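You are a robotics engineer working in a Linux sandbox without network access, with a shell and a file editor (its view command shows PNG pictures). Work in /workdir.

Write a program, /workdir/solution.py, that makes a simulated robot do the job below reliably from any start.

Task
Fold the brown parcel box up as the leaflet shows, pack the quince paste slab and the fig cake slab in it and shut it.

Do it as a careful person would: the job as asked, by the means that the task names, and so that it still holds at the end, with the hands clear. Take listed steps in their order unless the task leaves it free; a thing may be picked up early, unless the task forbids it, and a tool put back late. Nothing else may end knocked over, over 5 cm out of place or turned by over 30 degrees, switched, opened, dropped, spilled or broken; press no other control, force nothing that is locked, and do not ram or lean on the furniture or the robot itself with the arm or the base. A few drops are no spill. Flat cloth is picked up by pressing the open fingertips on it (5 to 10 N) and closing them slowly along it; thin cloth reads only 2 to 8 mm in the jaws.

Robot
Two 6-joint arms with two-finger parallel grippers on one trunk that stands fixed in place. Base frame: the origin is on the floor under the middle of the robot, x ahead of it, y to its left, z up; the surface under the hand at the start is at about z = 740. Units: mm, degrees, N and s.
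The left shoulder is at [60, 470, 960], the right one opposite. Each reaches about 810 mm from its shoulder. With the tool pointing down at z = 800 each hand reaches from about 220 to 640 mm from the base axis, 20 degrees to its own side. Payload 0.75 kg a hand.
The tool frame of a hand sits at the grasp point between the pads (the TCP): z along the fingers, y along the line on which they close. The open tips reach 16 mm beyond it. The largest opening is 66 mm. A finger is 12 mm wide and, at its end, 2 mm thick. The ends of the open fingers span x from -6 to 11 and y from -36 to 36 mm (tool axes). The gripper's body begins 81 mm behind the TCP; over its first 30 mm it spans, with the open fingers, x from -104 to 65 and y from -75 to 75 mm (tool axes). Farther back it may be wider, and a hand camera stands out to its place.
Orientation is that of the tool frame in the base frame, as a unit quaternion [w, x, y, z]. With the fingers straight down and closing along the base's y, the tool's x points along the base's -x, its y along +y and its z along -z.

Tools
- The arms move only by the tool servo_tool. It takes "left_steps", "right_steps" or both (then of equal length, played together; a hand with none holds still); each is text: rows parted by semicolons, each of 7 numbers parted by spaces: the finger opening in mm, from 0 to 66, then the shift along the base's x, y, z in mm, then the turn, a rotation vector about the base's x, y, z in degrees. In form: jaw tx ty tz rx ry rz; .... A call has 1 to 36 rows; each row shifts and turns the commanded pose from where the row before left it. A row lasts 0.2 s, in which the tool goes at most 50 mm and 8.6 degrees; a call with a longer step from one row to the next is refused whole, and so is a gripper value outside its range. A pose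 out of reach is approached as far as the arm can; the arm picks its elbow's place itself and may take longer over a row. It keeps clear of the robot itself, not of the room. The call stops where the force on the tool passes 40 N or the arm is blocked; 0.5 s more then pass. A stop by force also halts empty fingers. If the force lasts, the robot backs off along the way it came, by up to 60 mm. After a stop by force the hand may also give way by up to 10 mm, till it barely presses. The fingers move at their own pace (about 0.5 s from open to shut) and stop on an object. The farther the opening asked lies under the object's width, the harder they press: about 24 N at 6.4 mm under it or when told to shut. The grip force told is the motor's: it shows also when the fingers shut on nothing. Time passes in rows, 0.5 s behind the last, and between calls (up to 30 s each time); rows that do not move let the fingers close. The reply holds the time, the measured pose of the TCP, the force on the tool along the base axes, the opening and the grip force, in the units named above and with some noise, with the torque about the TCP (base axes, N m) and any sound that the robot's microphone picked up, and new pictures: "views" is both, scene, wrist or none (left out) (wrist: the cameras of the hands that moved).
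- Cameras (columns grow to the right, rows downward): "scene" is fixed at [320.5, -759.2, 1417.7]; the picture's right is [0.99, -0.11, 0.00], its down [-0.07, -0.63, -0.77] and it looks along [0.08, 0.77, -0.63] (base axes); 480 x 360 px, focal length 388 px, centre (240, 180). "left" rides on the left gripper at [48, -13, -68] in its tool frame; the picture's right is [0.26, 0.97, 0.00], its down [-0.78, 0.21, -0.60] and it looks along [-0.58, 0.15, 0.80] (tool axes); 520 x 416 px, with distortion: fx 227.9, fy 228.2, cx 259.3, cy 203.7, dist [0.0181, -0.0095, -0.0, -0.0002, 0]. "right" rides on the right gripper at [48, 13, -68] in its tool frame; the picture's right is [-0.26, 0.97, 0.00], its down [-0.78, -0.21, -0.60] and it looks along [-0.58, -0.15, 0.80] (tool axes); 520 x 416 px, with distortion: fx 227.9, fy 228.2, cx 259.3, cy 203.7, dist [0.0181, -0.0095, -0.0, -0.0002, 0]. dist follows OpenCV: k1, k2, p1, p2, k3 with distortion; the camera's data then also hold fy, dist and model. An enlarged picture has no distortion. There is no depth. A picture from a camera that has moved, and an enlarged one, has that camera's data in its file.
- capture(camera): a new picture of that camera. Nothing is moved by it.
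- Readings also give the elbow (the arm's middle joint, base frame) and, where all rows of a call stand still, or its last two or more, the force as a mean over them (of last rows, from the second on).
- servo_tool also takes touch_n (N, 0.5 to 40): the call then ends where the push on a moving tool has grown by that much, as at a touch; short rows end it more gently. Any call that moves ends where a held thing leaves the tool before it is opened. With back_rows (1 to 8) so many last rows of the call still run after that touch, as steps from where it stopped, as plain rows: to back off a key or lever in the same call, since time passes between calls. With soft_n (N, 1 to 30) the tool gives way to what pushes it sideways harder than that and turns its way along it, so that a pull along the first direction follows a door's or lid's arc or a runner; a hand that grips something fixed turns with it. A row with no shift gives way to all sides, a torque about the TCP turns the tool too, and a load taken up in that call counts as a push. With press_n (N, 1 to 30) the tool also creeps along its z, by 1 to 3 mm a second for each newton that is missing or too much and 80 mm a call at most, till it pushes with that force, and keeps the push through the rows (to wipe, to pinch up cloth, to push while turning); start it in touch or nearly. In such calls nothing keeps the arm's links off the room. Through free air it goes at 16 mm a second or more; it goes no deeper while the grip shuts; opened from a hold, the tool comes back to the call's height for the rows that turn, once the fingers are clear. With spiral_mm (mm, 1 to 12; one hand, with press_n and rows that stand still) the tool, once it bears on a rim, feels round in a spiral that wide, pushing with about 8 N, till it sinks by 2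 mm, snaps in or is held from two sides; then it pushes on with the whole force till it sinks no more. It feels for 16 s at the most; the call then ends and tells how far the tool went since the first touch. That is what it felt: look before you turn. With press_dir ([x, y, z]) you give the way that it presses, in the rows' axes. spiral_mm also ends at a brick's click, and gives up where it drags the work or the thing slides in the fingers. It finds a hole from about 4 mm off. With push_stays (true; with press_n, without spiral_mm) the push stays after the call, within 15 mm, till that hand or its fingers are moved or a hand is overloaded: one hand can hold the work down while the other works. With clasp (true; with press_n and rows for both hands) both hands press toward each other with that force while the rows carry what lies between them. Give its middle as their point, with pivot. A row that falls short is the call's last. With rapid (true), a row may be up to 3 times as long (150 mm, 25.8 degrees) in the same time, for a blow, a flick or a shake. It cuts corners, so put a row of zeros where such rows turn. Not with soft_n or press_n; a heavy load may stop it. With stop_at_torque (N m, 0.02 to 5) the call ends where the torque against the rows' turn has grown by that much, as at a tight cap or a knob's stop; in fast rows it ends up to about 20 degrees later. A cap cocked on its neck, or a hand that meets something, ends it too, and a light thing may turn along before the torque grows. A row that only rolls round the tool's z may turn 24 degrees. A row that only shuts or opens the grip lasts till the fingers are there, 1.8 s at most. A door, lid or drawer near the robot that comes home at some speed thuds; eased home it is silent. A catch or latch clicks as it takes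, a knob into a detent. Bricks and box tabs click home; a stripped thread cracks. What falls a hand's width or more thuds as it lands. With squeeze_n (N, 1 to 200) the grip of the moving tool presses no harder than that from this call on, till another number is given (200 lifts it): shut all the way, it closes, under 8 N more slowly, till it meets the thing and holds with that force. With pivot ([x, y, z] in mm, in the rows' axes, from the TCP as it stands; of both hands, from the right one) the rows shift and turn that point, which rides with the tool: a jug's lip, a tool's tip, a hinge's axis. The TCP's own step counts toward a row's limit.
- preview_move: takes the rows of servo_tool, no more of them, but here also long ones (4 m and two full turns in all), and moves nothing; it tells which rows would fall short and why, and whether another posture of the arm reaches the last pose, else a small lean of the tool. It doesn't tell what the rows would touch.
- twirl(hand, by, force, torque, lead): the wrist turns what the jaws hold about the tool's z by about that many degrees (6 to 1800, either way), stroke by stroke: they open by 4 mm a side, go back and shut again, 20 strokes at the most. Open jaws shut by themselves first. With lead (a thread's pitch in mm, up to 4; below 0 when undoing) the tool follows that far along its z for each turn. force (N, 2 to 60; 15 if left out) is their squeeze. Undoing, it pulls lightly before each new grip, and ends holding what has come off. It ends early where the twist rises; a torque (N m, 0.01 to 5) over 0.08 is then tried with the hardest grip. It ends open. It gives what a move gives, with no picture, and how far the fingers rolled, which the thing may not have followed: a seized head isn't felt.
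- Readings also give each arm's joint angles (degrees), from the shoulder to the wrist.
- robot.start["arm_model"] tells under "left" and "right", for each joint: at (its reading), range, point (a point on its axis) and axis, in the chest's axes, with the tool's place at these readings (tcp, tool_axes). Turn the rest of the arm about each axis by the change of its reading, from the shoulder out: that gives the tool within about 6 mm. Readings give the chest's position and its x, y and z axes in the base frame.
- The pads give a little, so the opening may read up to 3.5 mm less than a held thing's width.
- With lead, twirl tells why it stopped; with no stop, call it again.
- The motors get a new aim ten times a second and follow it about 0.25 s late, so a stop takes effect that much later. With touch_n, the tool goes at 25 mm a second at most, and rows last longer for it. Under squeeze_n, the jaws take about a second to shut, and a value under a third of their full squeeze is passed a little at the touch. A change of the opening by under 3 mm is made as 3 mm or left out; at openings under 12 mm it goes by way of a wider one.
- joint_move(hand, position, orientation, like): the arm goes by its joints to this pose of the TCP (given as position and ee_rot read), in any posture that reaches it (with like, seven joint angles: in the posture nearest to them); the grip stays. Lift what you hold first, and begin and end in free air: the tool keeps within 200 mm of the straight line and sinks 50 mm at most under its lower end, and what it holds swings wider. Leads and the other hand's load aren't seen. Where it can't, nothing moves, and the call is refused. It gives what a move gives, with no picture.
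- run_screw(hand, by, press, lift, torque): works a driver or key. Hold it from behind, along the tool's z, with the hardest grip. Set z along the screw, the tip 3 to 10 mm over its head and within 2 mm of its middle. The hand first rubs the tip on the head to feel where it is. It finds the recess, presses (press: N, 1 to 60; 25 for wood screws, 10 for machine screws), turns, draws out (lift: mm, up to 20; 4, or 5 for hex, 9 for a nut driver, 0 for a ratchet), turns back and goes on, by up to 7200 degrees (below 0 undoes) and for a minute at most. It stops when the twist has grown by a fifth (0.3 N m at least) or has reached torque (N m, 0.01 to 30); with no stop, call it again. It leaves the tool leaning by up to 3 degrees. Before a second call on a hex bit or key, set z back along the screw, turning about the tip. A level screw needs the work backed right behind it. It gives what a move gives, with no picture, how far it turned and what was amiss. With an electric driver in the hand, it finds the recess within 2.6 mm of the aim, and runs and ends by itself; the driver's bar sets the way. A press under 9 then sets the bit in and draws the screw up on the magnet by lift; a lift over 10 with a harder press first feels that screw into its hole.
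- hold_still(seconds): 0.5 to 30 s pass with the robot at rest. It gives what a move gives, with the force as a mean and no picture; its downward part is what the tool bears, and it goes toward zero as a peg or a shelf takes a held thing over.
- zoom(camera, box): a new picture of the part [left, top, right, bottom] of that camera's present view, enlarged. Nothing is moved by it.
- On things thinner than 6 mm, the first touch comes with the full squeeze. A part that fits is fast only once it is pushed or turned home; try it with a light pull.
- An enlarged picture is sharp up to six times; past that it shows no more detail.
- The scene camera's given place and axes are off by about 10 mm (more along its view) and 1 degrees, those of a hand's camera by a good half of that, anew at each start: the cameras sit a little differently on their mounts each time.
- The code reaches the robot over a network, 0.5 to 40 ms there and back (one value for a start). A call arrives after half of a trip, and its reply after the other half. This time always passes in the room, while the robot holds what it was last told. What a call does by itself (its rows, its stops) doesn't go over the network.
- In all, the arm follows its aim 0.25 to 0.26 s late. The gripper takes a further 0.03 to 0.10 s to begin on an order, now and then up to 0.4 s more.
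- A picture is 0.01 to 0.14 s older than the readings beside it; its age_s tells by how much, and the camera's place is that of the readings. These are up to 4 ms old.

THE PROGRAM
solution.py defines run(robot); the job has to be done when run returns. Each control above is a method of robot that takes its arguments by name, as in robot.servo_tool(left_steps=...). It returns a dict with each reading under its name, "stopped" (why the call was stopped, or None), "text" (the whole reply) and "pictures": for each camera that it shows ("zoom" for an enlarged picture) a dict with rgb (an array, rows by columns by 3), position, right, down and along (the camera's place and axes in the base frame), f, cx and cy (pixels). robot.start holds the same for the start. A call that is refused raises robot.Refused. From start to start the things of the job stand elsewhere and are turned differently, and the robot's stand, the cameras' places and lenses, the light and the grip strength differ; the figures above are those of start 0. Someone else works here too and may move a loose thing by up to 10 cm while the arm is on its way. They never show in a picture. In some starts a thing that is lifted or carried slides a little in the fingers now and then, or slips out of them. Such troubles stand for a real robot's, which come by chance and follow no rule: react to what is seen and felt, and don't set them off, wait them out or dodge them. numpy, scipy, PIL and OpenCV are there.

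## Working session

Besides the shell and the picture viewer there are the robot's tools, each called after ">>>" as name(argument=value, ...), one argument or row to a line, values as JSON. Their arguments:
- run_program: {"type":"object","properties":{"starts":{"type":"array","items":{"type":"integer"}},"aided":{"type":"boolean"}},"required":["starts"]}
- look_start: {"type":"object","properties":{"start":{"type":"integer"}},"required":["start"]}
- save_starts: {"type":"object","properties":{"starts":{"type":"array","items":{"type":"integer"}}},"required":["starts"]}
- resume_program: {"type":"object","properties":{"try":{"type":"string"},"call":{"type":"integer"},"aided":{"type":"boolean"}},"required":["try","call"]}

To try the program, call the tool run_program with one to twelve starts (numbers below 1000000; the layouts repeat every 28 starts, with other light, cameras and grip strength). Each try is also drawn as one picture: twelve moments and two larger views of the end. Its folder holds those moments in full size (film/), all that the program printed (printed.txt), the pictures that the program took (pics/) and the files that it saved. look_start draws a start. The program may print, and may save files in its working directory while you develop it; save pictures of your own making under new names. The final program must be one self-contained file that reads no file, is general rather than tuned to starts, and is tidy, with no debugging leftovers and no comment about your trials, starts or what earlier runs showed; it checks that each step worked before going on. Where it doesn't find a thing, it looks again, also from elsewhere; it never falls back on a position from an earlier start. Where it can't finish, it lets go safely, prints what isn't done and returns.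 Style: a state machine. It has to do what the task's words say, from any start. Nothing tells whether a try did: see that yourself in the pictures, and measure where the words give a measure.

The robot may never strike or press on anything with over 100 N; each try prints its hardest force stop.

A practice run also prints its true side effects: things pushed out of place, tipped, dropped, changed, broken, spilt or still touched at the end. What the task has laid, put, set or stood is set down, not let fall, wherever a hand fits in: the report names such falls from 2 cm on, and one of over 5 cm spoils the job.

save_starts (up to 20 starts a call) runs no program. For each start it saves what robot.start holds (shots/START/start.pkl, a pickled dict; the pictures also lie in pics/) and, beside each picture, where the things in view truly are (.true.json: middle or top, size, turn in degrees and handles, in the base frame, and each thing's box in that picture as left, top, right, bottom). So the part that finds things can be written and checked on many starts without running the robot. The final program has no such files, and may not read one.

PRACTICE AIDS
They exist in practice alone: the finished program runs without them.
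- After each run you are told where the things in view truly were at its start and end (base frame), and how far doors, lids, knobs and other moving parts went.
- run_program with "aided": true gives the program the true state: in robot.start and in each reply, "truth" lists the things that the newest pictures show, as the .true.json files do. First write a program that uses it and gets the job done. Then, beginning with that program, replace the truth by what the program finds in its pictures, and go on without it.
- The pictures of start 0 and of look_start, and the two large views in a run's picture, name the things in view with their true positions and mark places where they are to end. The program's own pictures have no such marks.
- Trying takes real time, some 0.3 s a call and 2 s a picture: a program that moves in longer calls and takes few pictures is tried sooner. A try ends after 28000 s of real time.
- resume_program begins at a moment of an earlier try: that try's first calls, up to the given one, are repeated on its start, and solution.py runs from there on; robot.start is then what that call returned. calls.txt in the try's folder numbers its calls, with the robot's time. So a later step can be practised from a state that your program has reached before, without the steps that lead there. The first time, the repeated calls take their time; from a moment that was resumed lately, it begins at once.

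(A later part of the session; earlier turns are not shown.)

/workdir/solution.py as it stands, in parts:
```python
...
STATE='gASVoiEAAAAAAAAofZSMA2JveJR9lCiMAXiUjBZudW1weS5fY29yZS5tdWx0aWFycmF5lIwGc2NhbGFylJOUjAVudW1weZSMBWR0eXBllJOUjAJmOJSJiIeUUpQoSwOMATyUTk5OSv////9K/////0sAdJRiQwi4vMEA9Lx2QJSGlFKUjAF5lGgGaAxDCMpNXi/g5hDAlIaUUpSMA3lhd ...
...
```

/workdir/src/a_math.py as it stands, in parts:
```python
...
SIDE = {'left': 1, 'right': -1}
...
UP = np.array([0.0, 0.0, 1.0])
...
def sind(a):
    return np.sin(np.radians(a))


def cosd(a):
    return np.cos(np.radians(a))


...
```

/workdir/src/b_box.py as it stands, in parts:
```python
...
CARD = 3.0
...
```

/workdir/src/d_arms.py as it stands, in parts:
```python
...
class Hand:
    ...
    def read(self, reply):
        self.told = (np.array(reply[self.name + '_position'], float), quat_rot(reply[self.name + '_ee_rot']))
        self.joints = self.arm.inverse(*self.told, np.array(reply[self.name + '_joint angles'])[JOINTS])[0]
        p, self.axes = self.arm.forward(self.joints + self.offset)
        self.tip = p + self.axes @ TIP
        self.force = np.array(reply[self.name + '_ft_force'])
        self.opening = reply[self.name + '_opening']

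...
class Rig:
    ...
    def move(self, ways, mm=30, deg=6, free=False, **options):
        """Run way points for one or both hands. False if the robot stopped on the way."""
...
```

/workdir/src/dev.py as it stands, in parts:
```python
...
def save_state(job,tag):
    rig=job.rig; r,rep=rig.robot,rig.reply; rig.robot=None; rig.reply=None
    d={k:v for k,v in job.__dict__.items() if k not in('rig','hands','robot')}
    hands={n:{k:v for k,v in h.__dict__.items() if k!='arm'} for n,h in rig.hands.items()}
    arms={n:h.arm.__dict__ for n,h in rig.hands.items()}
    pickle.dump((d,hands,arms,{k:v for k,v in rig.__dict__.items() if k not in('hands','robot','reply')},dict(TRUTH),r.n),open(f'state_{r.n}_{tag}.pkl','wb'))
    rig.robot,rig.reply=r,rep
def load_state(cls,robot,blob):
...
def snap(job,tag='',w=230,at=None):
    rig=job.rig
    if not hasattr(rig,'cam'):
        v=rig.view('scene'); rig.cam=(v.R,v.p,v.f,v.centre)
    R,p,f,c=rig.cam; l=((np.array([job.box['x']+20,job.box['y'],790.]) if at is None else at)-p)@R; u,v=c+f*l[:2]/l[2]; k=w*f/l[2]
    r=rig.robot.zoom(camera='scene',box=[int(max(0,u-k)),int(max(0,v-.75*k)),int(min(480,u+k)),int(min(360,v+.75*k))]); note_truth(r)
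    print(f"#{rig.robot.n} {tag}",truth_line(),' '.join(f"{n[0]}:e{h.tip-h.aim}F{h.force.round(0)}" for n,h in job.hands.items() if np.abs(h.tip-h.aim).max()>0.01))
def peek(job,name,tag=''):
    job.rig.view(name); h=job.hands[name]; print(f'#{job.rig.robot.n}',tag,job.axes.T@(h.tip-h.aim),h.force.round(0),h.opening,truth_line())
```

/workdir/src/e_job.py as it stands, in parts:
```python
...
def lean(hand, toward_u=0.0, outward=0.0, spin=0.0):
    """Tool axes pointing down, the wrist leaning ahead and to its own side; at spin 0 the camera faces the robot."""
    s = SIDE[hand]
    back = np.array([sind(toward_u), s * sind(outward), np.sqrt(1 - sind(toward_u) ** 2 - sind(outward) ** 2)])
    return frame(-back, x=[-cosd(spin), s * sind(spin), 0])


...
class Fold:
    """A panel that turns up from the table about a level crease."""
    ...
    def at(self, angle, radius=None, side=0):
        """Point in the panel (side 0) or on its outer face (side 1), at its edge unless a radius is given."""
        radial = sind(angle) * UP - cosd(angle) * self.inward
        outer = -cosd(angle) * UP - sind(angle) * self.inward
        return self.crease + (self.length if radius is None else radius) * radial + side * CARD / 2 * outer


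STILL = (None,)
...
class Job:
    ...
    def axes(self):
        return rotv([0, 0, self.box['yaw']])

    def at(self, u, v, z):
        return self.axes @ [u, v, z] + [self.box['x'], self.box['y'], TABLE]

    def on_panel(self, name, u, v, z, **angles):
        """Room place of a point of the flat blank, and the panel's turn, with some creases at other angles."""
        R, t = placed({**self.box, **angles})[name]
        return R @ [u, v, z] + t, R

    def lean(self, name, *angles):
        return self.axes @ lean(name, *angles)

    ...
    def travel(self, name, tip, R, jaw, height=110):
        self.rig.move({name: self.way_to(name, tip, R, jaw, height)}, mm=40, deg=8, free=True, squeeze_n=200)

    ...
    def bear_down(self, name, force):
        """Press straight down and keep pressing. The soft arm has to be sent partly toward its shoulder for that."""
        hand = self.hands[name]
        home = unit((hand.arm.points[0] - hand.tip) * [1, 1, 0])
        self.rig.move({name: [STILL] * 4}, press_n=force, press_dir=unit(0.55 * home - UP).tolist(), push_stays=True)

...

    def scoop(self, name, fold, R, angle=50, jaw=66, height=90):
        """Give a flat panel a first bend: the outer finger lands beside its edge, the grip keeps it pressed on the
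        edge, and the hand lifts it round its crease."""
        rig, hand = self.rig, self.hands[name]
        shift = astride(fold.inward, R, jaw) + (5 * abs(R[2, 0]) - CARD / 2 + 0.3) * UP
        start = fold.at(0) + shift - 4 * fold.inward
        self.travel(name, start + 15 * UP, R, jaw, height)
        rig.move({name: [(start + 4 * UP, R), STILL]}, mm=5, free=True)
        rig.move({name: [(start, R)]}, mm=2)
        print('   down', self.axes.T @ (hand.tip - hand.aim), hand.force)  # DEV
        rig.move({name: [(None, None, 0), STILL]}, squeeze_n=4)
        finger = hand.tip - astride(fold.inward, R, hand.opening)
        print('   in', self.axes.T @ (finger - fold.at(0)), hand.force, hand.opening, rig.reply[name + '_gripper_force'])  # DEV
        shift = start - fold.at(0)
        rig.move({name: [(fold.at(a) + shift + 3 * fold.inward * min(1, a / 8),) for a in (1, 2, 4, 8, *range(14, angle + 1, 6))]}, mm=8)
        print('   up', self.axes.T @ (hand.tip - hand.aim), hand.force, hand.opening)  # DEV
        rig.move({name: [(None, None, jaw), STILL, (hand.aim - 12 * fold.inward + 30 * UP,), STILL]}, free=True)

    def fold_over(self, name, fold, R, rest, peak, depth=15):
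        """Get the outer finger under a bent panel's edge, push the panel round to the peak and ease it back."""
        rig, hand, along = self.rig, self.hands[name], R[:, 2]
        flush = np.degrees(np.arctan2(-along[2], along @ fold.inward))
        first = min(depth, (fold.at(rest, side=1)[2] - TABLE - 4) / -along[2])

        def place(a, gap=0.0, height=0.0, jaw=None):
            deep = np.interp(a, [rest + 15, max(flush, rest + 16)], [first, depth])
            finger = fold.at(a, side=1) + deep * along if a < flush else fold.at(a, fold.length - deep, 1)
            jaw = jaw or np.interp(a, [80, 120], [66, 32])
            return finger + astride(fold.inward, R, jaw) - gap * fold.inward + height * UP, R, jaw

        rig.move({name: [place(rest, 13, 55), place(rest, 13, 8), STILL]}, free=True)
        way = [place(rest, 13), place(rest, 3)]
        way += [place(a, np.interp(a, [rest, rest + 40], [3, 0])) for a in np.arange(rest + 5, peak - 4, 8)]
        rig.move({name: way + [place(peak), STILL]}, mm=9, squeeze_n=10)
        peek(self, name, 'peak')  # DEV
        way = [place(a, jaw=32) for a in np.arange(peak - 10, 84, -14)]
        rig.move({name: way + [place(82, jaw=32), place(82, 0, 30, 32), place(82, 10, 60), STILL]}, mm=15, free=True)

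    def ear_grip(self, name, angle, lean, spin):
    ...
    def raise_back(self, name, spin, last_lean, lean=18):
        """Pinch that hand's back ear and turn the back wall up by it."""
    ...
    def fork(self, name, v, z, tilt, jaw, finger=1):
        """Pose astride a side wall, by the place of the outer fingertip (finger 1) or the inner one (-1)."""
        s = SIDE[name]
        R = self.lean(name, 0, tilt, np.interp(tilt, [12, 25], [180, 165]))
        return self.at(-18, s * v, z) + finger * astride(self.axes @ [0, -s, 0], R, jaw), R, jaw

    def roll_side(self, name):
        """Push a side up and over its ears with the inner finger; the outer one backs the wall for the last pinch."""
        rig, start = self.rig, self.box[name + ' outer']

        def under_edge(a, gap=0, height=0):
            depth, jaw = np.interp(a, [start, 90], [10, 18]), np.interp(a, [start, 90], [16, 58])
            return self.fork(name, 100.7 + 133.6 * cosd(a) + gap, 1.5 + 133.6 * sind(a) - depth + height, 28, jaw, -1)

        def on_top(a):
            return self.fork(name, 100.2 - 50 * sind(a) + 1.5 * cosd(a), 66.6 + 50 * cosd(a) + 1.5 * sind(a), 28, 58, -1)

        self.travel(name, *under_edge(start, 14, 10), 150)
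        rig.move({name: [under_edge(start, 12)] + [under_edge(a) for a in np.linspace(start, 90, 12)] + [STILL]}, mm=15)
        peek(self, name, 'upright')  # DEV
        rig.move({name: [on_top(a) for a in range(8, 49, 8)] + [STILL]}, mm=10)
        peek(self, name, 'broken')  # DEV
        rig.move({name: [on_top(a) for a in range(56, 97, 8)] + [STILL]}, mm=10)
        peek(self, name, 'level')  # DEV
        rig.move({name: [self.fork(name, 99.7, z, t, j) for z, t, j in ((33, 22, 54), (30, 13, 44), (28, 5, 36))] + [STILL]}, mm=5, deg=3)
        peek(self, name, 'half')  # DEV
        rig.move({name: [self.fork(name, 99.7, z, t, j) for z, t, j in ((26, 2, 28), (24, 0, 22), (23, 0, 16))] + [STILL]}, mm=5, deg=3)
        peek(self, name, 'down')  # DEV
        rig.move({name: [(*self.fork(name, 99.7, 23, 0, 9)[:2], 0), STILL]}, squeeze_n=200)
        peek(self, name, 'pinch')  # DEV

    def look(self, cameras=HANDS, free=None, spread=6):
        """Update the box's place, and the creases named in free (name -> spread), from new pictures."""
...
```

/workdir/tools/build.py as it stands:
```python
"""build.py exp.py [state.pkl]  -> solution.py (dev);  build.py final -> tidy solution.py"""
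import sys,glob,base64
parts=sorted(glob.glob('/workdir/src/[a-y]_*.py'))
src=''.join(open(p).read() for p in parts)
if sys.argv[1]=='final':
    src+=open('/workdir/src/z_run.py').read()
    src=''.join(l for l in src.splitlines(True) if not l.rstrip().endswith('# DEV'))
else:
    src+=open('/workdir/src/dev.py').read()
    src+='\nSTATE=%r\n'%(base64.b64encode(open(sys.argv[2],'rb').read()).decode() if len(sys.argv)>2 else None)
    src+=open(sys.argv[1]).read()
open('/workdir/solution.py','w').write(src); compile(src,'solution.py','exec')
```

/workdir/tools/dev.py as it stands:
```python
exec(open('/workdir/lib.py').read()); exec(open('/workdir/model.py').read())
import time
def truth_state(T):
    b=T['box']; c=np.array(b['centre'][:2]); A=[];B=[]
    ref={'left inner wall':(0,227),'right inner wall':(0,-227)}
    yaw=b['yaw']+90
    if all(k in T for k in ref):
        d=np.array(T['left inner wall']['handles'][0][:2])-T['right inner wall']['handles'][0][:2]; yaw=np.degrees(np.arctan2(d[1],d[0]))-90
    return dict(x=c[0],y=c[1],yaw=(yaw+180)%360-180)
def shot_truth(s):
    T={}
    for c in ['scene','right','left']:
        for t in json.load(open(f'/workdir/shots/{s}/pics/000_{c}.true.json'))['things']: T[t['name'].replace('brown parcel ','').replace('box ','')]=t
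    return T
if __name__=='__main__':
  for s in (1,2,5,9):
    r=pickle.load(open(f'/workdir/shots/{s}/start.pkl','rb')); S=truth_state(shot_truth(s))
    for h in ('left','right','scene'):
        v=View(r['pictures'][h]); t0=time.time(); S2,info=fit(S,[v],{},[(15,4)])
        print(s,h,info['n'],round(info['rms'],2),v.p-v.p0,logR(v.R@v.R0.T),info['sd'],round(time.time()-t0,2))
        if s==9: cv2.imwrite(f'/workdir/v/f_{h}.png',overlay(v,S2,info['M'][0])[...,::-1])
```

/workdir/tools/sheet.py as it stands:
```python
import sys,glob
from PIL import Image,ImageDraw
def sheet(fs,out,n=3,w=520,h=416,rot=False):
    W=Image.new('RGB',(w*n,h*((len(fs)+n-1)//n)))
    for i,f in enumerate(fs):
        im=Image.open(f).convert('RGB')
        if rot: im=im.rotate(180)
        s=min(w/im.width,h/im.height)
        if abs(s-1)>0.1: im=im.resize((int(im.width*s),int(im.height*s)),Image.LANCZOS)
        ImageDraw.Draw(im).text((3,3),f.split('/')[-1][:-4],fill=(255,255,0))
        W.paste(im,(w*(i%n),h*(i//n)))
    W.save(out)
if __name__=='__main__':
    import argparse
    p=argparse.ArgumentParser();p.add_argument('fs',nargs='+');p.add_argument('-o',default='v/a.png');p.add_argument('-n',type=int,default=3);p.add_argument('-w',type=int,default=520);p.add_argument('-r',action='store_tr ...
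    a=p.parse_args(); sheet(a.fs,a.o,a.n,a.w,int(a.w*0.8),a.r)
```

```bash
cd /workdir && python3 - <<'EOF'
s=open('src/e_job.py').read()
s=s.replace("def scoop(self, name, fold, R, angle=50, jaw=66, height=90):","def scoop(self, name, fold, R, onward=(), angle=50, jaw=66, height=90):")
s=s.replace('''        rig.move({name: [(None, None, jaw), STILL, (hand.aim - 12 * fold.inward + 30 * UP,), STILL]}, free=True)
''','''        if onward:
            rig.move({name: onward}, mm=7)
            peek(self, name, 'onward')  # DEV
        rig.move({name: [(None, None, jaw), STILL, (hand.aim - 12 * fold.inward + 30 * UP,), STILL]}, free=True)
''')
s=s.replace("R = self.lean(name, 0, tilt, np.interp(tilt, [12, 25], [180, 165]))","R = self.lean(name, 0, tilt, np.interp(tilt, [12, 25], [180, np.interp(v, [140, 235], [166, 140])]))")
open('src/e_job.py','w').write(s)
EOF
cat > exp.py <<'EOF'
def run(robot):
    job=load_state(Job,robot,STATE); rig=job.rig
    job.travel('right',job.at(-20,-200,130),job.lean('right',0,8,0),66,130)
    job.raise_back('left',180,-36)
    job.bear_down('left',12); peek(job,'left','held'); job.look(['right'],{'back':3},spread=10); save_state(job,'held')
    R=job.lean('right',0,8,0)
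    job.scoop('right',Fold(job.at(-8,-98.2,1.5),job.axes@[0,1,0],133.6),R,[(job.at(-8,-104,118),job.lean('right',0,12,0)),STILL,(job.at(-8,-150,105),),STILL])
    job.box['right outer']=40; job.look(['right'],{'right outer':12}); snap(job,'scooped'); save_state(job,'scooped')
    job.roll_side('right'); snap(job,'rolled'); save_state(job,'rolled')
    rig.move({'right':[(None,None,40),STILL,STILL]}); peek(job,'right','open')
EOF
python3 tools/build.py exp.py runs/040_start0/state_112_dragged.pkl && python3 tools/dry.py | grep -v '^ \.' | head
```

```text
(no output)
```

>>> resume_program(
  try="040_start0",
  call=112,
  aided=true,
)

```text
start 0: the program ran to its end; ended at 251 s after 38 calls; force stops 1, the hardest at 48 N; side effects: sweet box left back ear is still touched; picture: runs/045_start0/film.png
truly, at the start (base frame, mm): brown parcel box middle [331.0, 38.0, 741.0], turned -89.0 degrees; quince paste slab middle [463.0, 295.0, 750.0], turned -106.0 degrees; brown parcel box inside top [335.0, 38.0, 743.0], turned -89.0 degrees; fig cake slab middle [377.0, -335.0, 750.0], turned -114.0 degrees; brown parcel box left back ear middle [416.0, 160.0, 741.0], turned to 0.0 degrees (shut 90.0, open 0.0); brown parcel box right wall top middle [334.0, -129.0, 741.0], turned to 0.0 degrees (shut 90.0, open 0.0); brown parcel box right inner wall middle [335.0, -164.0, 741.0], turned to 0.0 degrees (shut 90.0, open 0.0); brown parcel box left wall top middle [327.0, 205.0, 741.0], turned to 0.0 degrees (shut 90.0, open 0.0); brown parcel box left inner wall middle [326.0, 240.0, 741.0], turned to 0.0 degrees (shut 90.0, open 0.0); brown parcel box right outer wall middle [334.0, -93.0, 741.0], turned to -0.0 degrees (shut 90.0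, open 0.0); brown parcel box left outer wall middle [328.0, 169.0, 741.0], turned to -0.0 degrees (shut 90.0, open 0.0); brown parcel box right front ear middle [246.0, -84.0, 741.0], turned to -0.0 degrees (shut 90.0, open 0.0); brown parcel box left lid wing middle [505.0, 153.0, 741.0], turned to 0.0 degrees (shut 90.0, open 0.0); brown parcel box right back ear middle [421.0, -80.0, 741.0], turned to 0.0 degrees (shut 90.0, open 0.0); brown parcel box left front ear middle [241.0, 156.0, 741.0], turned to -0.0 degrees (shut 90.0, open 0.0); brown parcel box back wall middle [420.0, 40.0, 741.0], turned to -0.0 degrees (shut 90.0, open 0.0)
truly, at the end (base frame, mm): brown parcel box middle [360.0, 0.0, 742.0], turned -91.0 degrees; quince paste slab middle [463.0, 295.0, 750.0], turned -106.0 degrees; brown parcel box inside top [364.0, 0.0, 743.0], turned -91.0 degrees; fig cake slab middle [377.0, -335.0, 750.0], turned -114.0 degrees; brown parcel box left back ear middle [391.0, 95.0, 772.0], turned to 90.0 degrees (shut 90.0, open 0.0); brown parcel box left outer wall middle [361.0, 131.0, 742.0], turned to 0.0 degrees (shut 90.0, open 0.0); brown parcel box right outer wall middle [358.0, -131.0, 742.0], turned to 0.0 degrees (shut 90.0, open 0.0); brown parcel box right back ear middle [389.0, -98.0, 772.0], turned to 84.0 degrees (shut 90.0, open 0.0); brown parcel box left wall top middle [362.0, 167.0, 742.0], turned to 9.4 degrees (shut 90.0, open 0.0); brown parcel box right front ear middle [271.0, -119.0, 742.0], turned to 0.1 degrees (shut 90.0, open 0.0); brown parcel box left inner wall middle [362.0, 170.0, 775.0], turned to 80.7 degrees (shut 90.0, open 0.0); brown parcel box right wall top middle [358.0, -167.0, 742.0], turned to 5.9 degrees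 (shut 90.0, open 0.0); brown parcel box left front ear middle [274.0, 121.0, 742.0], turned to 0.2 degrees (shut 90.0, open 0.0); brown parcel box back wall middle [415.0, 0.0, 774.0], turned to 92.2 degrees (shut 90.0, open 0.0); brown parcel box right inner wall middle [357.0, -202.0, 745.0], turned to -0.5 degrees (shut 90.0, open 0.0); brown parcel box left lid wing middle [413.0, 111.0, 862.0], turned to 0.0 degrees (shut 90.0, open 0.0)
truly, parts that move: brown parcel box left back ear turns from 90 (shut) to 0 (open) degrees: 0 at the start, 0 to 91.6 on the way, 90 at the end; brown parcel box right wall top turns from 90 (shut) to 0 (open) degrees: 0 at the start, -0.2 to 5.9 on the way, 5.9 at the end; brown parcel box right inner wall turns from 90 (shut) to 0 (open) degrees: 0 at the start, -0.5 to 0 on the way, -0.5 at the end; brown parcel box left wall top turns from 90 (shut) to 0 (open) degrees: 0 at the start, 0 to 9.5 on the way, 9.4 at the end; brown parcel box left inner wall turns from 90 (shut) to 0 (open) degrees: 0 at the start, 0 to 81.1 on the way, 80.7 at the end; brown parcel box right outer wall turns from 90 (shut) to 0 (open) degrees: -0 at the start, -0 to 0.2 on the way, 0 at the end; brown parcel box left outer wall turns from 90 (shut) to 0 (open) degrees: -0 at the start, -0 to 0.2 on the way, 0 at the end; brown parcel box right front ear turns from 90 (shut) to 0 (open) degrees: -0 at the start, -0 to 0.1 on the way, 0.1 at the end
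#117 pinched [-2.1  3.3 -4.5] [10. -9.  0.] 2.0 T[361,2,742 y0 t0] back=26 lbe=90 li=81 lt=9 rbe=84
#119 half [-0.3  2.6  0.9] [ 4. -6.  0.] 2.0 T[362,1,744 y-1 t2] back=66 front=2 lbe=91 li=81 lt=9 rbe=84
#121 raised [ 4.7  2.5 13.6] [-2.  4. 15.] 2.0 T[360,1,741 y0 t0] back=81 lbe=91 li=81 lt=9 rbe=84
#123 held [ 4.7  2.2 13.4] [-1.  1. 15.] 2.1 T[360,1,741 y0 t0] back=81 lbe=92 li=81 lt=9 rbe=84
   look 67 x=363.9~1.8 y=-0.7~1.2 yaw=-1.0~0.4 back=83.2~1.4 T[360,1,741 y0 t0] back=81 lbe=92 li=81 lt=9 rbe=84
   down [-3.2 -1.8 -0.4] [0.5 0.7 2.4]
   in [-3.2 -0.2 -2.3] [-1.9 -4.8 10.8] 44.2 3.5
   up [-1.  -0.6 -3.9] [-3.7 -3.6 -0.7] 5.0
#131 onward [-2.9 -1.8 -5.4] [ 5.  5. -2.] 0.0 T[360,1,741 y0 t0] back=92 lbe=90 li=81 lt=9 rbe=84 rt=6
   look 70 x=360.6~1.5 y=0.7~1.2 yaw=-0.1~0.3 ro=2.7~0.7 T[360,1,741 y0 t0] back=92 lbe=90 li=81 lt=9 rbe=84 rt=6
#134 scooped T[360,1,741 y0 t0] back=92 lbe=90 li=81 lt=9 rbe=84 rt=6 l:e[1.6 3.2 4.9]F[ 1. -1. 15.]
REACH right [ 337.3 -253.   744.9] 17.2 [  24.   24.  132.   65.   27. -172.]
REACH right [ 337.3 -251.   734.9] 26.8 [  24.   26.  132.   69.   27. -172.]
NOTE stopped in row 4 (right hand): the force on the tool passed its limit at 48 N (the readings are from after the stop); the commanded pose is now the measured one ['stopped in row 4 (right hand): the force on the tool passed its limit at 48 N (the readings are from after the stop); the commanded pose is now the me']
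#137 upright [0. 0. 0.] [-2. -1.  5.] 15.1 T[360,0,742 y-1 t0] back=92 lbe=90 li=81 lt=9 rt=6
#139 broken [ 1.   0.6 -4.5] [-4. -5.  2.] 57.5 T[360,0,742 y-1 t0] back=92 lbe=90 li=81 lt=9 rbe=84 rt=6
#141 level [-0.1  0.1 -2.8] [1. 1. 3.] 57.5 T[360,0,742 y-1 t0] back=92 lbe=90 li=81 lt=9 rbe=84 rt=6
#143 half [ 0.5 -1.1 -4.9] [-4. -7.  1.] 35.6 T[360,0,742 y-1 t0] back=92 lbe=90 li=81 lt=9 rbe=84 rt=6
#145 down [ 0.7 -0.7 -3.6] [ 3.  4. -2.] 15.5 T[360,0,742 y-1 t0] back=92 lbe=90 li=81 lt=9 rbe=84 rt=6
#147 pinch [-0.5 -3.9 -8. ] [ 5.  7. -3.] 0.0 T[360,0,742 y-1 t0] back=92 lbe=90 li=81 lt=9 rbe=84 rt=6
#148 rolled T[360,0,742 y-1 t0] back=92 lbe=90 li=81 lt=9 rbe=84 rt=6 l:e[-0.  -0.1  0. ]F[ 1. -0.  0.] r:e[-0.5 -3.9 -8. ]F[ 5.  7. -3.]
#150 open [ 0.  -4.4 -7.9] [ 4.  5. -1.] 40.0 T[360,0,742 y-1 t0] back=92 lbe=90 li=81 lt=9 rbe=84 rt=6
```

```bash
cd /workdir && ls runs/045_start0 runs/045_start0/pics runs/045_start0/film && sed -n 120,136p runs/045_start0/calls.txt
```

```text
runs/045_start0:
calls.txt
film
film.png
o124_right.jpg
o133_right.jpg
pics
printed.txt
solution.py
state_124_held.pkl
state_134_scooped.pkl
state_148_rolled.pkl

runs/045_start0/film:
00_148s.png
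01_158s.png
02_169s.png
03_178s.png
04_188s.png
05_201s.png
06_201s.png
07_213s.png
08_224s.png
09_236s.png
10_249s.png
11_251s.png

runs/045_start0/pics:
143_right.json
143_right.png
149_left.json
149_left.png
151_left.json
151_left.png
153_left.json
153_left.png
155_left.json
155_left.png
156_right.json
156_right.png
165_right.json
165_right.png
167_right.json
167_right.png
168_zoom.json
168_zoom.png
172_right.json
172_right.png
174_right.json
174_right.png
176_right.json
176_right.png
178_right.json
178_right.png
181_right.json
181_right.png
183_right.json
183_right.png
184_zoom.json
184_zoom.png
186_right.json
186_right.png
120 208.1 s servo_tool
121 208.2 s capture
122 209.5 s servo_tool
123 209.5 s capture
124 209.6 s capture
125 211.4 s servo_tool
126 212.7 s servo_tool
127 213.9 s servo_tool
128 219.6 s servo_tool
129 224.2 s servo_tool
130 228.1 s servo_tool
131 228.1 s capture
132 230.1 s servo_tool
133 230.1 s capture
134 230.3 s zoom
135 236.0 s servo_tool
136 237.3 s servo_tool
```

View /workdir/runs/045_start0/film.png

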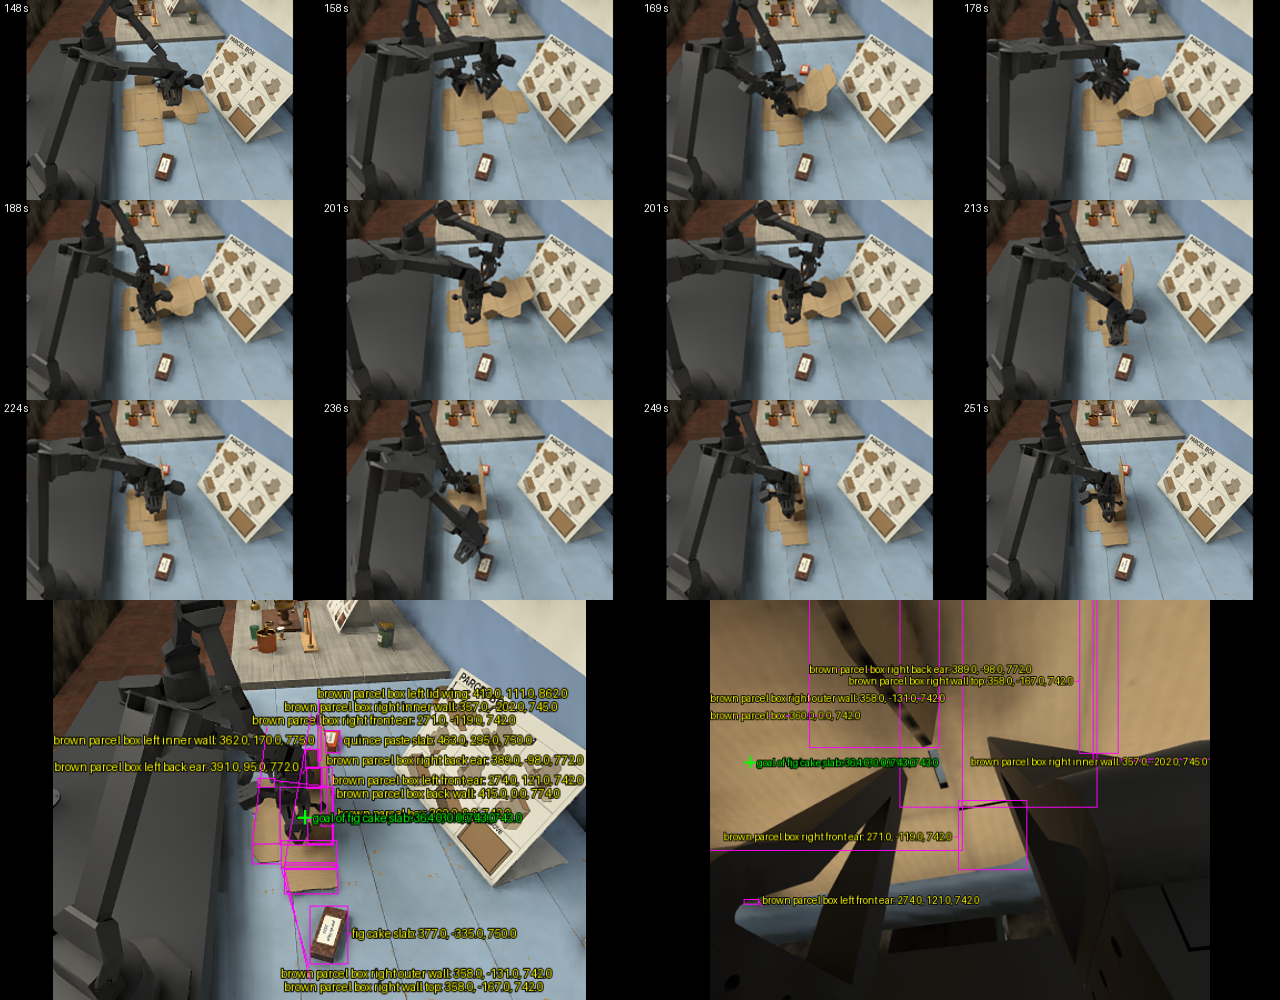

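```bash
cd /workdir && python3 - <<'EOF'
s=open('src/e_job.py').read()
s=s.replace("def scoop(self, name, fold, R, onward=(), angle=50, jaw=66, height=90):","def scoop(self, name, fold, R, angle=50, jaw=66, height=90):")
s=s.replace('''        if onward:
            rig.move({name: onward}, mm=7)
            peek(self, name, 'onward')  # DEV
''','')
s=s.replace("def fold_over(self, name, fold, R, rest, peak, depth=15):","def fold_over(self, name, fold, R, rest, peak, release=82, depth=15):")
s=s.replace('''        way = [place(a, jaw=32) for a in np.arange(peak - 10, 84, -14)]
        rig.move({name: way + [place(82, jaw=32), place(82, 0, 30, 32), place(82, 10, 60), STILL]}, mm=15, free=True)
''','''        way = [place(a, jaw=32) for a in np.arange(peak - 10, release + 2, -12)]
        rig.move({name: way + [place(release, jaw=32), place(release, 8, 25, 40), place(release, 20, 50), STILL]}, mm=15, free=True)
''')
a=s.index("    def roll_side(self, name):"); b=s.index("        peek(self, name, 'level')")
s=s[:a]+'''    def side_edge(self, name):
        """Distance and angle of a side's free edge from the crease of its outer wall."""
        s = SIDE[name]
        _, v, z = self.axes.T @ (self.on_panel(name + ' inner', 0, s * 231.8, CARD / 2)[0] - self.at(0, s * 98.2, CARD / 2))
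        return np.hypot(v, z), np.degrees(np.arctan2(z, s * v))

    def roll_side(self, name):
        """Push a side up and over its ears with the inner finger; the outer one backs the wall for the last pinch."""
        rig, (length, start) = self.rig, self.side_edge(name)
        bent = start - self.box[name + ' outer']

        def under_edge(a, gap=0, height=0):
            depth, jaw = np.interp(a, [start, 90], [12, 18]), np.interp(a, [start, 90], [24, 58])
            return self.fork(name, 100.7 + length * cosd(a) + gap, 1.5 + length * sind(a) - depth + height, 28, jaw, -1)

        def on_top(a):
            return self.fork(name, 100.2 - 50 * sind(a) + 1.5 * cosd(a), 66.6 + 50 * cosd(a) + 1.5 * sind(a), 28, 58, -1)

        self.travel(name, *under_edge(start, 20, 10), 150)
        rig.move({name: [under_edge(start, 15)] + [under_edge(a) for a in np.linspace(start, 90 + 0.7 * bent, 10)] + [STILL]}, mm=15)
        peek(self, name, 'upright')  # DEV
        rig.move({name: [on_top(a) for a in np.linspace(8 + 2 * bent, 56, 5)] + [STILL]}, mm=10)
        peek(self, name, 'broken')  # DEV
        rig.move({name: [on_top(a) for a in range(64, 97, 8)] + [STILL]}, mm=10)
'''+s[b:]
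open('src/e_job.py','w').write(s)
EOF
cat > exp.py <<'EOF'
def run(robot):
    job=load_state(Job,robot,STATE); rig=job.rig; job.box['right outer']=0
    for _ in range(3):
        job.scoop('right',Fold(job.at(-8,-168,1.5),job.axes@[0,1,0],63.8),job.lean('right',0,8,0))
        job.box['right inner']=20; job.look(['right'],{'right inner':10})
        if job.box['right inner']>10: break
    save_state(job,'scooped')
    r,a=job.side_edge('right'); print(r,a)
    job.fold_over('right',Fold(job.at(-8,-98.2,1.5),job.axes@[0,1,0],r),job.lean('right',0,25,0),a,90+a,45+a)
    job.box['right outer']=42; job.look(['right'],{'right outer':8,'right inner':6}); snap(job,'lifted'); save_state(job,'lifted')
    if job.box['right outer']<20: return
    job.roll_side('right'); snap(job,'rolled'); save_state(job,'rolled')
    rig.move({'right':[(None,None,40),STILL,STILL]}); peek(job,'right','open')
EOF
python3 tools/build.py exp.py runs/045_start0/state_134_scooped.pkl && python3 tools/dry.py | grep -v '^ \.' | head
```

```text
(no output)
```

>>> resume_program(
  try="045_start0",
  call=134,
  aided=true,
)

```text
start 0: the program ran to its end; ended at 279 s after 29 calls; force stops 3, the hardest at 46 N; side effects: sweet box left back ear is still touched; sweet box right inner is still touched; picture: runs/046_start0/film.png
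truly, at the start (base frame, mm): brown parcel box middle [331.0, 38.0, 741.0], turned -89.0 degrees; quince paste slab middle [463.0, 295.0, 750.0], turned -106.0 degrees; brown parcel box inside top [335.0, 38.0, 743.0], turned -89.0 degrees; fig cake slab middle [377.0, -335.0, 750.0], turned -114.0 degrees; brown parcel box left back ear middle [416.0, 160.0, 741.0], turned to 0.0 degrees (shut 90.0, open 0.0); brown parcel box right wall top middle [334.0, -129.0, 741.0], turned to 0.0 degrees (shut 90.0, open 0.0); brown parcel box right inner wall middle [335.0, -164.0, 741.0], turned to 0.0 degrees (shut 90.0, open 0.0); brown parcel box left wall top middle [327.0, 205.0, 741.0], turned to 0.0 degrees (shut 90.0, open 0.0); brown parcel box left inner wall middle [326.0, 240.0, 741.0], turned to 0.0 degrees (shut 90.0, open 0.0); brown parcel box right outer wall middle [334.0, -93.0, 741.0], turned to -0.0 degrees (shut 90.0, open 0.0); brown parcel box left outer wall middle [328.0, 169.0, 741.0], turned to -0.0 degrees (shut 90.0, open 0.0); brown parcel box right front ear middle [246.0, -84.0, 741.0], turned to -0.0 degrees (shut 90.0, open 0.0); brown parcel box left lid wing middle [505.0, 153.0, 741.0], turned to 0.0 degrees (shut 90.0, open 0.0); brown parcel box right back ear middle [421.0, -80.0, 741.0], turned to 0.0 degrees (shut 90.0, open 0.0); brown parcel box left front ear middle [241.0, 156.0, 741.0], turned to -0.0 degrees (shut 90.0, open 0.0); brown parcel box back wall middle [420.0, 40.0, 741.0], turned to -0.0 degrees (shut 90.0, open 0.0)
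truly, at the end (base frame, mm): brown parcel box middle [364.0, -5.0, 742.0], turned -88.0 degrees; quince paste slab middle [463.0, 295.0, 750.0], turned -106.0 degrees; brown parcel box inside top [368.0, -4.0, 743.0], turned -88.0 degrees; fig cake slab middle [377.0, -335.0, 750.0], turned -114.0 degrees; brown parcel box left back ear middle [392.0, 94.0, 773.0], turned to 83.2 degrees (shut 90.0, open 0.0); brown parcel box left outer wall middle [360.0, 126.0, 743.0], turned to 0.6 degrees (shut 90.0, open 0.0); brown parcel box right wall top middle [366.0, -101.0, 806.0], turned to 99.3 degrees (shut 90.0, open 0.0); brown parcel box right inner wall middle [366.0, -84.0, 776.0], turned to 56.9 degrees (shut 90.0, open 0.0); brown parcel box right outer wall middle [366.0, -103.0, 774.0], turned to 89.0 degrees (shut 90.0, open 0.0); brown parcel box left wall top middle [359.0, 162.0, 744.0], turned to 9.4 degrees (shut 90.0, open 0.0); brown parcel box left inner wall middle [359.0, 165.0, 776.0], turned to 80.6 degrees (shut 90.0, open 0.0); brown parcel box right back ear middle [397.0, -99.0, 773.0], turned to 89.4 degrees (shut 90.0, open 0.0); brown parcel box left front ear middle [273.0, 113.0, 743.0], turned to 1.2 degrees (shut 90.0, open 0.0); brown parcel box right lid wing middle [424.0, -114.0, 862.0], turned to -1.4 degrees (shut 90.0, open 0.0); brown parcel box right front ear middle [279.0, -127.0, 742.0], turned to 0.1 degrees (shut 90.0, open 0.0); brown parcel box back wall middle [420.0, -3.0, 774.0], turned to 90.3 degrees (shut 90.0, open 0.0)
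truly, parts that move: brown parcel box left back ear turns from 90 (shut) to 0 (open) degrees: 0 at the start, 0 to 94.3 on the way, 83.2 at the end; brown parcel box right wall top turns from 90 (shut) to 0 (open) degrees: 0 at the start, 0 to 99.3 on the way, 99.3 at the end; brown parcel box right inner wall turns from 90 (shut) to 0 (open) degrees: 0 at the start, -0.5 to 56.9 on the way, 56.9 at the end; brown parcel box left wall top turns from 90 (shut) to 0 (open) degrees: 0 at the start, 0 to 9.5 on the way, 9.4 at the end; brown parcel box left inner wall turns from 90 (shut) to 0 (open) degrees: 0 at the start, 0 to 80.9 on the way, 80.6 at the end; brown parcel box right outer wall turns from 90 (shut) to 0 (open) degrees: -0 at the start, -0 to 91.1 on the way, 89 at the end; brown parcel box left outer wall turns from 90 (shut) to 0 (open) degrees: -0 at the start, -0 to 0.9 on the way, 0.6 at the end; brown parcel box right front ear turns from 90 (shut) to 0 (open) degrees: -0 at the start, -0 to 0.1 on the way, 0.1 at the end
 50.8 2.9
   up [-0.2 -0.2 -2.6] [ 0.3 -0.7 -3.4] 31.2
   look 63 x=362.1~1.7 y=-0.8~1.1 yaw=-0.8~0.4 ri=24.2~1.3 T[360,1,741 y0 t0] back=92 lbe=90 li=81 lt=9 rbe=84 ri=5 rt=18
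130.65146067633884 11.158275490793924
#144 peak [ 2.5 -1.6 -2. ] [-3. -7.  2.] 48.4 T[361,0,741 y0 t0] back=92 lbe=90 li=81 lt=9 lid=-2 rbe=84 ri=14 rt=41 rw=-3
   look 82 x=362.6~1.4 y=1.8~1.1 yaw=-0.1~0.3 ro=34.2~0.9 ri=25.0~1.5 T[360,0,741 y0 t0] back=92 lbe=90 li=81 lt=9 ri=6 rt=20
#147 lifted T[360,0,741 y0 t0] back=92 lbe=90 li=81 lt=9 ri=6 rt=20 l:e[1.7 3.3 4.5]F[ 1.  0. 16.]
#150 upright [-0.6 -0.9 -0.8] [-4. -7.  2.] 57.5 T[360,0,742 y0 t0] back=92 lbe=90 li=81 lt=9 rbe=89 ri=12 ro=79 rt=36 rw=-4
#152 broken [-0.4 -1.8 -0.8] [-5. -9.  4.] 57.3 T[360,0,742 y0 t0] back=92 lbe=90 li=81 lt=9 rbe=89 ri=20 ro=83 rt=48 rw=-5
NOTE stopped in row 6 (right hand): the force on the tool passed its limit at 46 N (the readings are from after the stop); the commanded pose is now the measured one ['stopped in row 6 (right hand): the force on the tool passed its limit at 46 N (the readings are from after the stop); the commanded pose is now the me']
#154 level [0. 0. 0.] [ -7. -13.  25.] 57.8 T[363,5,741 y0 t0] back=91 lbe=92 li=81 lt=9 rbe=116 ri=17 ro=91 rt=45 rw=-2
NOTE stopped in row 9 (right hand): the force on the tool passed its limit at 40 N (the readings are from after the stop); the commanded pose is now the measured one ['stopped in row 9 (right hand): the force on the tool passed its limit at 40 N (the readings are from after the stop); the commanded pose is now the me']
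#156 half [0. 0. 0.] [2. 1. 3.] 54.7 T[369,9,742 y1 t0] back=91 lbe=92 li=81 lt=9 rbe=109 ri=17 ro=91 rt=50
NOTE stopped in row 13 (right hand): the force on the tool passed its limit at 40 N (the readings are from after the stop); the commanded pose is now the measured one ['stopped in row 13 (right hand): the force on the tool passed its limit at 40 N (the readings are from after the stop); the commanded pose is now the m']
#158 down [0. 0. 0.] [2. 3. 7.] 22.7 T[367,14,742 y-1 t0] back=90 lbe=94 li=81 lt=9 rbe=98 ri=7 ro=91 rt=91
#160 pinch [ 2.8 19.1 31.2] [-5.  3. 25.] 0.0 T[366,11,742 y-1 t0] back=90 lbe=92 li=81 lt=9 rbe=89 ri=57 ro=89 rt=99
#161 rolled T[366,11,742 y-1 t0] back=90 lbe=92 li=81 lt=9 rbe=89 ri=57 ro=89 rt=99 l:e[-0.9 -1.7  0.3]F[-0. -2.  0.] r:e[ 2.8 19.1 31.2]F[-5.  3. 25.]
#163 open [ 3.4 21.6 32.8] [-2. 11. 26.] 36.3 T[364,-5,742 y2 t0] back=90 lbe=83 li=81 lt=9 rbe=89 ri=57 ro=89 rt=99
```

```bash
cd /workdir && P=runs/046_start0/pics; ls $P | grep png; python3 tools/sheet.py $(ls $P/*_right.png | tail -7 | head -5) $(ls $P/*zoom.png | tail -1)
```

```text
169_zoom.png
178_right.png
181_right.png
184_right.png
185_zoom.png
188_right.png
190_right.png
192_right.png
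195_right.png
197_right.png
199_right.png
200_zoom.png
202_right.png
```

View /workdir/v/a.png

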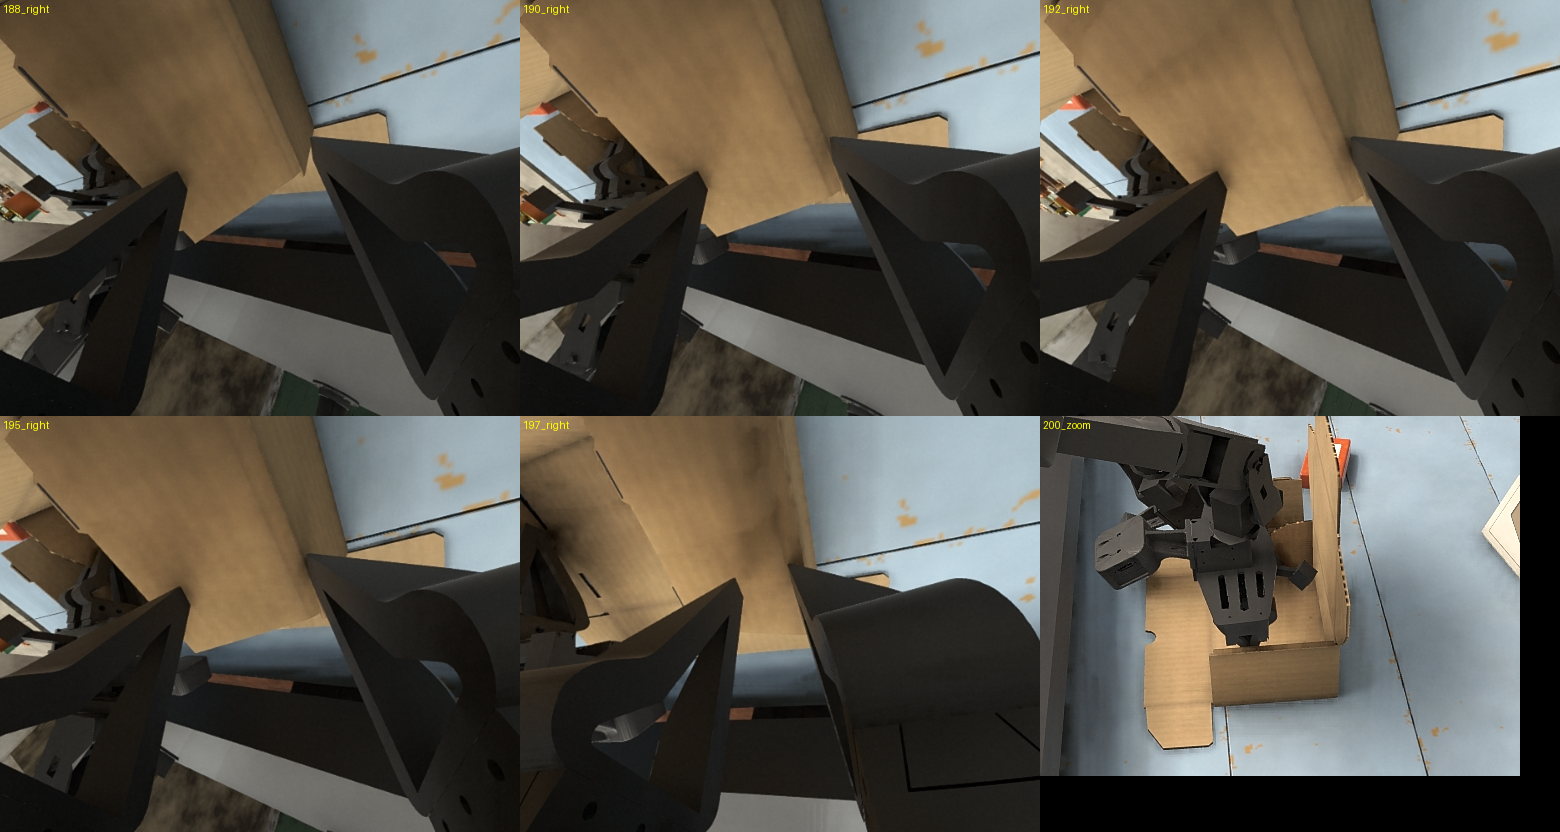

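```bash
cd /workdir && python3 - <<'EOF'
s=open('src/e_job.py').read()
a=s.index("    def roll_side(self, name):"); b=s.index("        peek(self, name, 'level')")
s=s[:a]+'''    def roll_side(self, name):
        """Push a side up and over its ears with the inner finger; the outer one backs the wall for the last pinch."""
        rig, (length, start) = self.rig, self.side_edge(name)

        def under_edge(a, gap=0, height=0):
            depth, jaw = np.interp(a, [start, 85], [12, 20]), np.interp(a, [start, 85], [24, 66])
            return self.fork(name, 100.7 + length * cosd(a) + gap, 1.5 + length * sind(a) - depth + height, 28, jaw, -1)

        self.travel(name, *under_edge(start, 20, 10), 150)
        rig.move({name: [under_edge(start, 15)] + [under_edge(a) for a in np.linspace(start, 90, 8)] + [STILL]}, mm=15)
        peek(self, name, 'upright')  # DEV
        rig.move({name: [self.fork(name, v, z, 28, 66) for v, z in ((141, 71), (124, 54), (111, 42))] + [STILL]}, mm=8)
        peek(self, name, 'broken')  # DEV
        rig.move({name: [self.fork(name, 99.7, 38, 27, 58), STILL]}, mm=5)
'''+s[b:]
open('src/e_job.py','w').write(s)
EOF
cat > exp.py <<'EOF'
def run(robot):
    job=load_state(Job,robot,STATE); rig=job.rig
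    job.roll_side('right'); snap(job,'rolled'); save_state(job,'rolled')
    rig.move({'right':[(None,None,40),STILL,STILL]}); peek(job,'right','open')
EOF
python3 tools/build.py exp.py runs/046_start0/state_147_lifted.pkl && python3 tools/dry.py | grep -v '^ \.' | head
```

```text
(no output)
```

>>> resume_program(
  try="046_start0",
  call=147,
  aided=true,
)

```text
start 0: the program ran to its end; ended at 280 s after 16 calls; force stops 0; side effects: sweet box left back ear is still touched; sweet box right inner is still touched; picture: runs/047_start0/film.png
truly, at the start (base frame, mm): brown parcel box middle [331.0, 38.0, 741.0], turned -89.0 degrees; quince paste slab middle [463.0, 295.0, 750.0], turned -106.0 degrees; brown parcel box inside top [335.0, 38.0, 743.0], turned -89.0 degrees; fig cake slab middle [377.0, -335.0, 750.0], turned -114.0 degrees; brown parcel box left back ear middle [416.0, 160.0, 741.0], turned to 0.0 degrees (shut 90.0, open 0.0); brown parcel box right wall top middle [334.0, -129.0, 741.0], turned to 0.0 degrees (shut 90.0, open 0.0); brown parcel box right inner wall middle [335.0, -164.0, 741.0], turned to 0.0 degrees (shut 90.0, open 0.0); brown parcel box left wall top middle [327.0, 205.0, 741.0], turned to 0.0 degrees (shut 90.0, open 0.0); brown parcel box left inner wall middle [326.0, 240.0, 741.0], turned to 0.0 degrees (shut 90.0, open 0.0); brown parcel box right outer wall middle [334.0, -93.0, 741.0], turned to -0.0 degrees (shut 90.0, open 0.0); brown parcel box left outer wall middle [328.0, 169.0, 741.0], turned to -0.0 degrees (shut 90.0, open 0.0); brown parcel box right front ear middle [246.0, -84.0, 741.0], turned to -0.0 degrees (shut 90.0, open 0.0); brown parcel box left lid wing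 middle [505.0, 153.0, 741.0], turned to 0.0 degrees (shut 90.0, open 0.0); brown parcel box right back ear middle [421.0, -80.0, 741.0], turned to 0.0 degrees (shut 90.0, open 0.0); brown parcel box left front ear middle [241.0, 156.0, 741.0], turned to -0.0 degrees (shut 90.0, open 0.0); brown parcel box back wall middle [420.0, 40.0, 741.0], turned to -0.0 degrees (shut 90.0, open 0.0)
truly, at the end (base frame, mm): brown parcel box middle [361.0, 2.0, 741.0], turned -90.0 degrees; quince paste slab middle [463.0, 295.0, 750.0], turned -106.0 degrees; brown parcel box inside top [365.0, 2.0, 743.0], turned -90.0 degrees; fig cake slab middle [377.0, -335.0, 750.0], turned -114.0 degrees; brown parcel box right outer wall middle [361.0, -97.0, 774.0], turned to 89.4 degrees (shut 90.0, open 0.0); brown parcel box right wall top middle [361.0, -94.0, 806.0], turned to 97.1 degrees (shut 90.0, open 0.0); brown parcel box right inner wall middle [361.0, -73.0, 779.0], turned to 50.7 degrees (shut 90.0, open 0.0); brown parcel box left back ear middle [391.0, 97.0, 772.0], turned to 90.0 degrees (shut 90.0, open 0.0); brown parcel box left outer wall middle [361.0, 133.0, 742.0], turned to 0.9 degrees (shut 90.0, open 0.0); brown parcel box left wall top middle [361.0, 168.0, 743.0], turned to 9.4 degrees (shut 90.0, open 0.0); brown parcel box left inner wall middle [361.0, 171.0, 776.0], turned to 80.7 degrees (shut 90.0, open 0.0); brown parcel box right front ear middle [273.0, -118.0, 742.0], turned to 0.1 degrees (shut 90.0, open 0.0); brown parcel box left front ear middle [273.0, 122.0, 743.0], turned to 1.3 degrees (shut 90.0, open 0.0); brown parcel box right lid wing middle [417.0, -109.0, 862.0], turned to -1.3 degrees (shut 90.0, open 0.0); brown parcel box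 back wall middle [417.0, 2.0, 774.0], turned to 91.2 degrees (shut 90.0, open 0.0); brown parcel box left lid wing middle [416.0, 113.0, 862.0], turned to 0.0 degrees (shut 90.0, open 0.0)
truly, parts that move: brown parcel box left back ear turns from 90 (shut) to 0 (open) degrees: 0 at the start, 0 to 90.3 on the way, 90 at the end; brown parcel box right wall top turns from 90 (shut) to 0 (open) degrees: 0 at the start, 0 to 98.8 on the way, 97.1 at the end; brown parcel box right inner wall turns from 90 (shut) to 0 (open) degrees: 0 at the start, -0.5 to 62.9 on the way, 50.7 at the end; brown parcel box left wall top turns from 90 (shut) to 0 (open) degrees: 0 at the start, 0 to 9.4 on the way, 9.4 at the end; brown parcel box left inner wall turns from 90 (shut) to 0 (open) degrees: 0 at the start, 0 to 80.7 on the way, 80.7 at the end; brown parcel box right outer wall turns from 90 (shut) to 0 (open) degrees: -0 at the start, -0 to 90.4 on the way, 89.4 at the end; brown parcel box left outer wall turns from 90 (shut) to 0 (open) degrees: -0 at the start, -0 to 0.9 on the way, 0.9 at the end; brown parcel box right front ear turns from 90 (shut) to 0 (open) degrees: -0 at the start, -0 to 0.1 on the way, 0.1 at the end
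#150 upright [ 0.3 -0.5  0.1] [-4. -5.  2.] 63.8 T[360,0,741 y0 t0] back=92 lbe=90 li=81 lt=9 rbe=89 ri=11 ro=72 rt=32 rw=-3
#152 broken [ 1.7 -1.5  0.7] [-4. -6.  6.] 63.8 T[360,0,741 y0 t0] back=92 lbe=90 li=81 lt=9 rbe=89 ri=19 ro=81 rt=76 rw=-2
#154 level [ 4.3 -5.8  0.4] [ -7. -15.   9.] 59.4 T[361,0,741 y0 t0] back=91 lbe=90 li=81 lt=9 rbe=89 ri=24 ro=84 rt=79
NOTE stopped in row 7 (right hand): the held thing left the tool; the commanded pose is now the measured one ['stopped in row 7 (right hand): the held thing left the tool; the commanded pose is now the measured one']
#156 half [0. 0. 0.] [-2. -1.  0.] 43.8 T[361,0,741 y0 t0] back=91 lbe=89 li=81 lt=9 rbe=91 ri=24 ro=90 rt=99
#158 down [5.8 2.1 9.5] [ 6. 10.  6.] 20.6 T[361,2,741 y0 t0] back=91 lbe=90 li=81 lt=9 rbe=90 ri=61 ro=90 rt=99
#160 pinch [5.8 4.6 9.6] [ 7. 10.  5.] 19.7 T[361,2,741 y0 t0] back=91 lbe=90 li=81 lt=9 rbe=90 ri=63 ro=90 rt=98
#161 rolled T[361,2,741 y0 t0] back=91 lbe=90 li=81 lt=9 rbe=90 ri=63 ro=90 rt=98 l:e[ 0.5  0.8 -0. ]F[ 1.  3. 16.] r:e[5.8 4.5 9.6]F[ 7. 10.  5.]
#163 open [5.6 4.4 9.6] [-1. -1.  1.] 39.8 T[361,2,741 y0 t0] back=91 lbe=90 li=81 lt=9 rbe=90 ri=51 ro=89 rt=97
```

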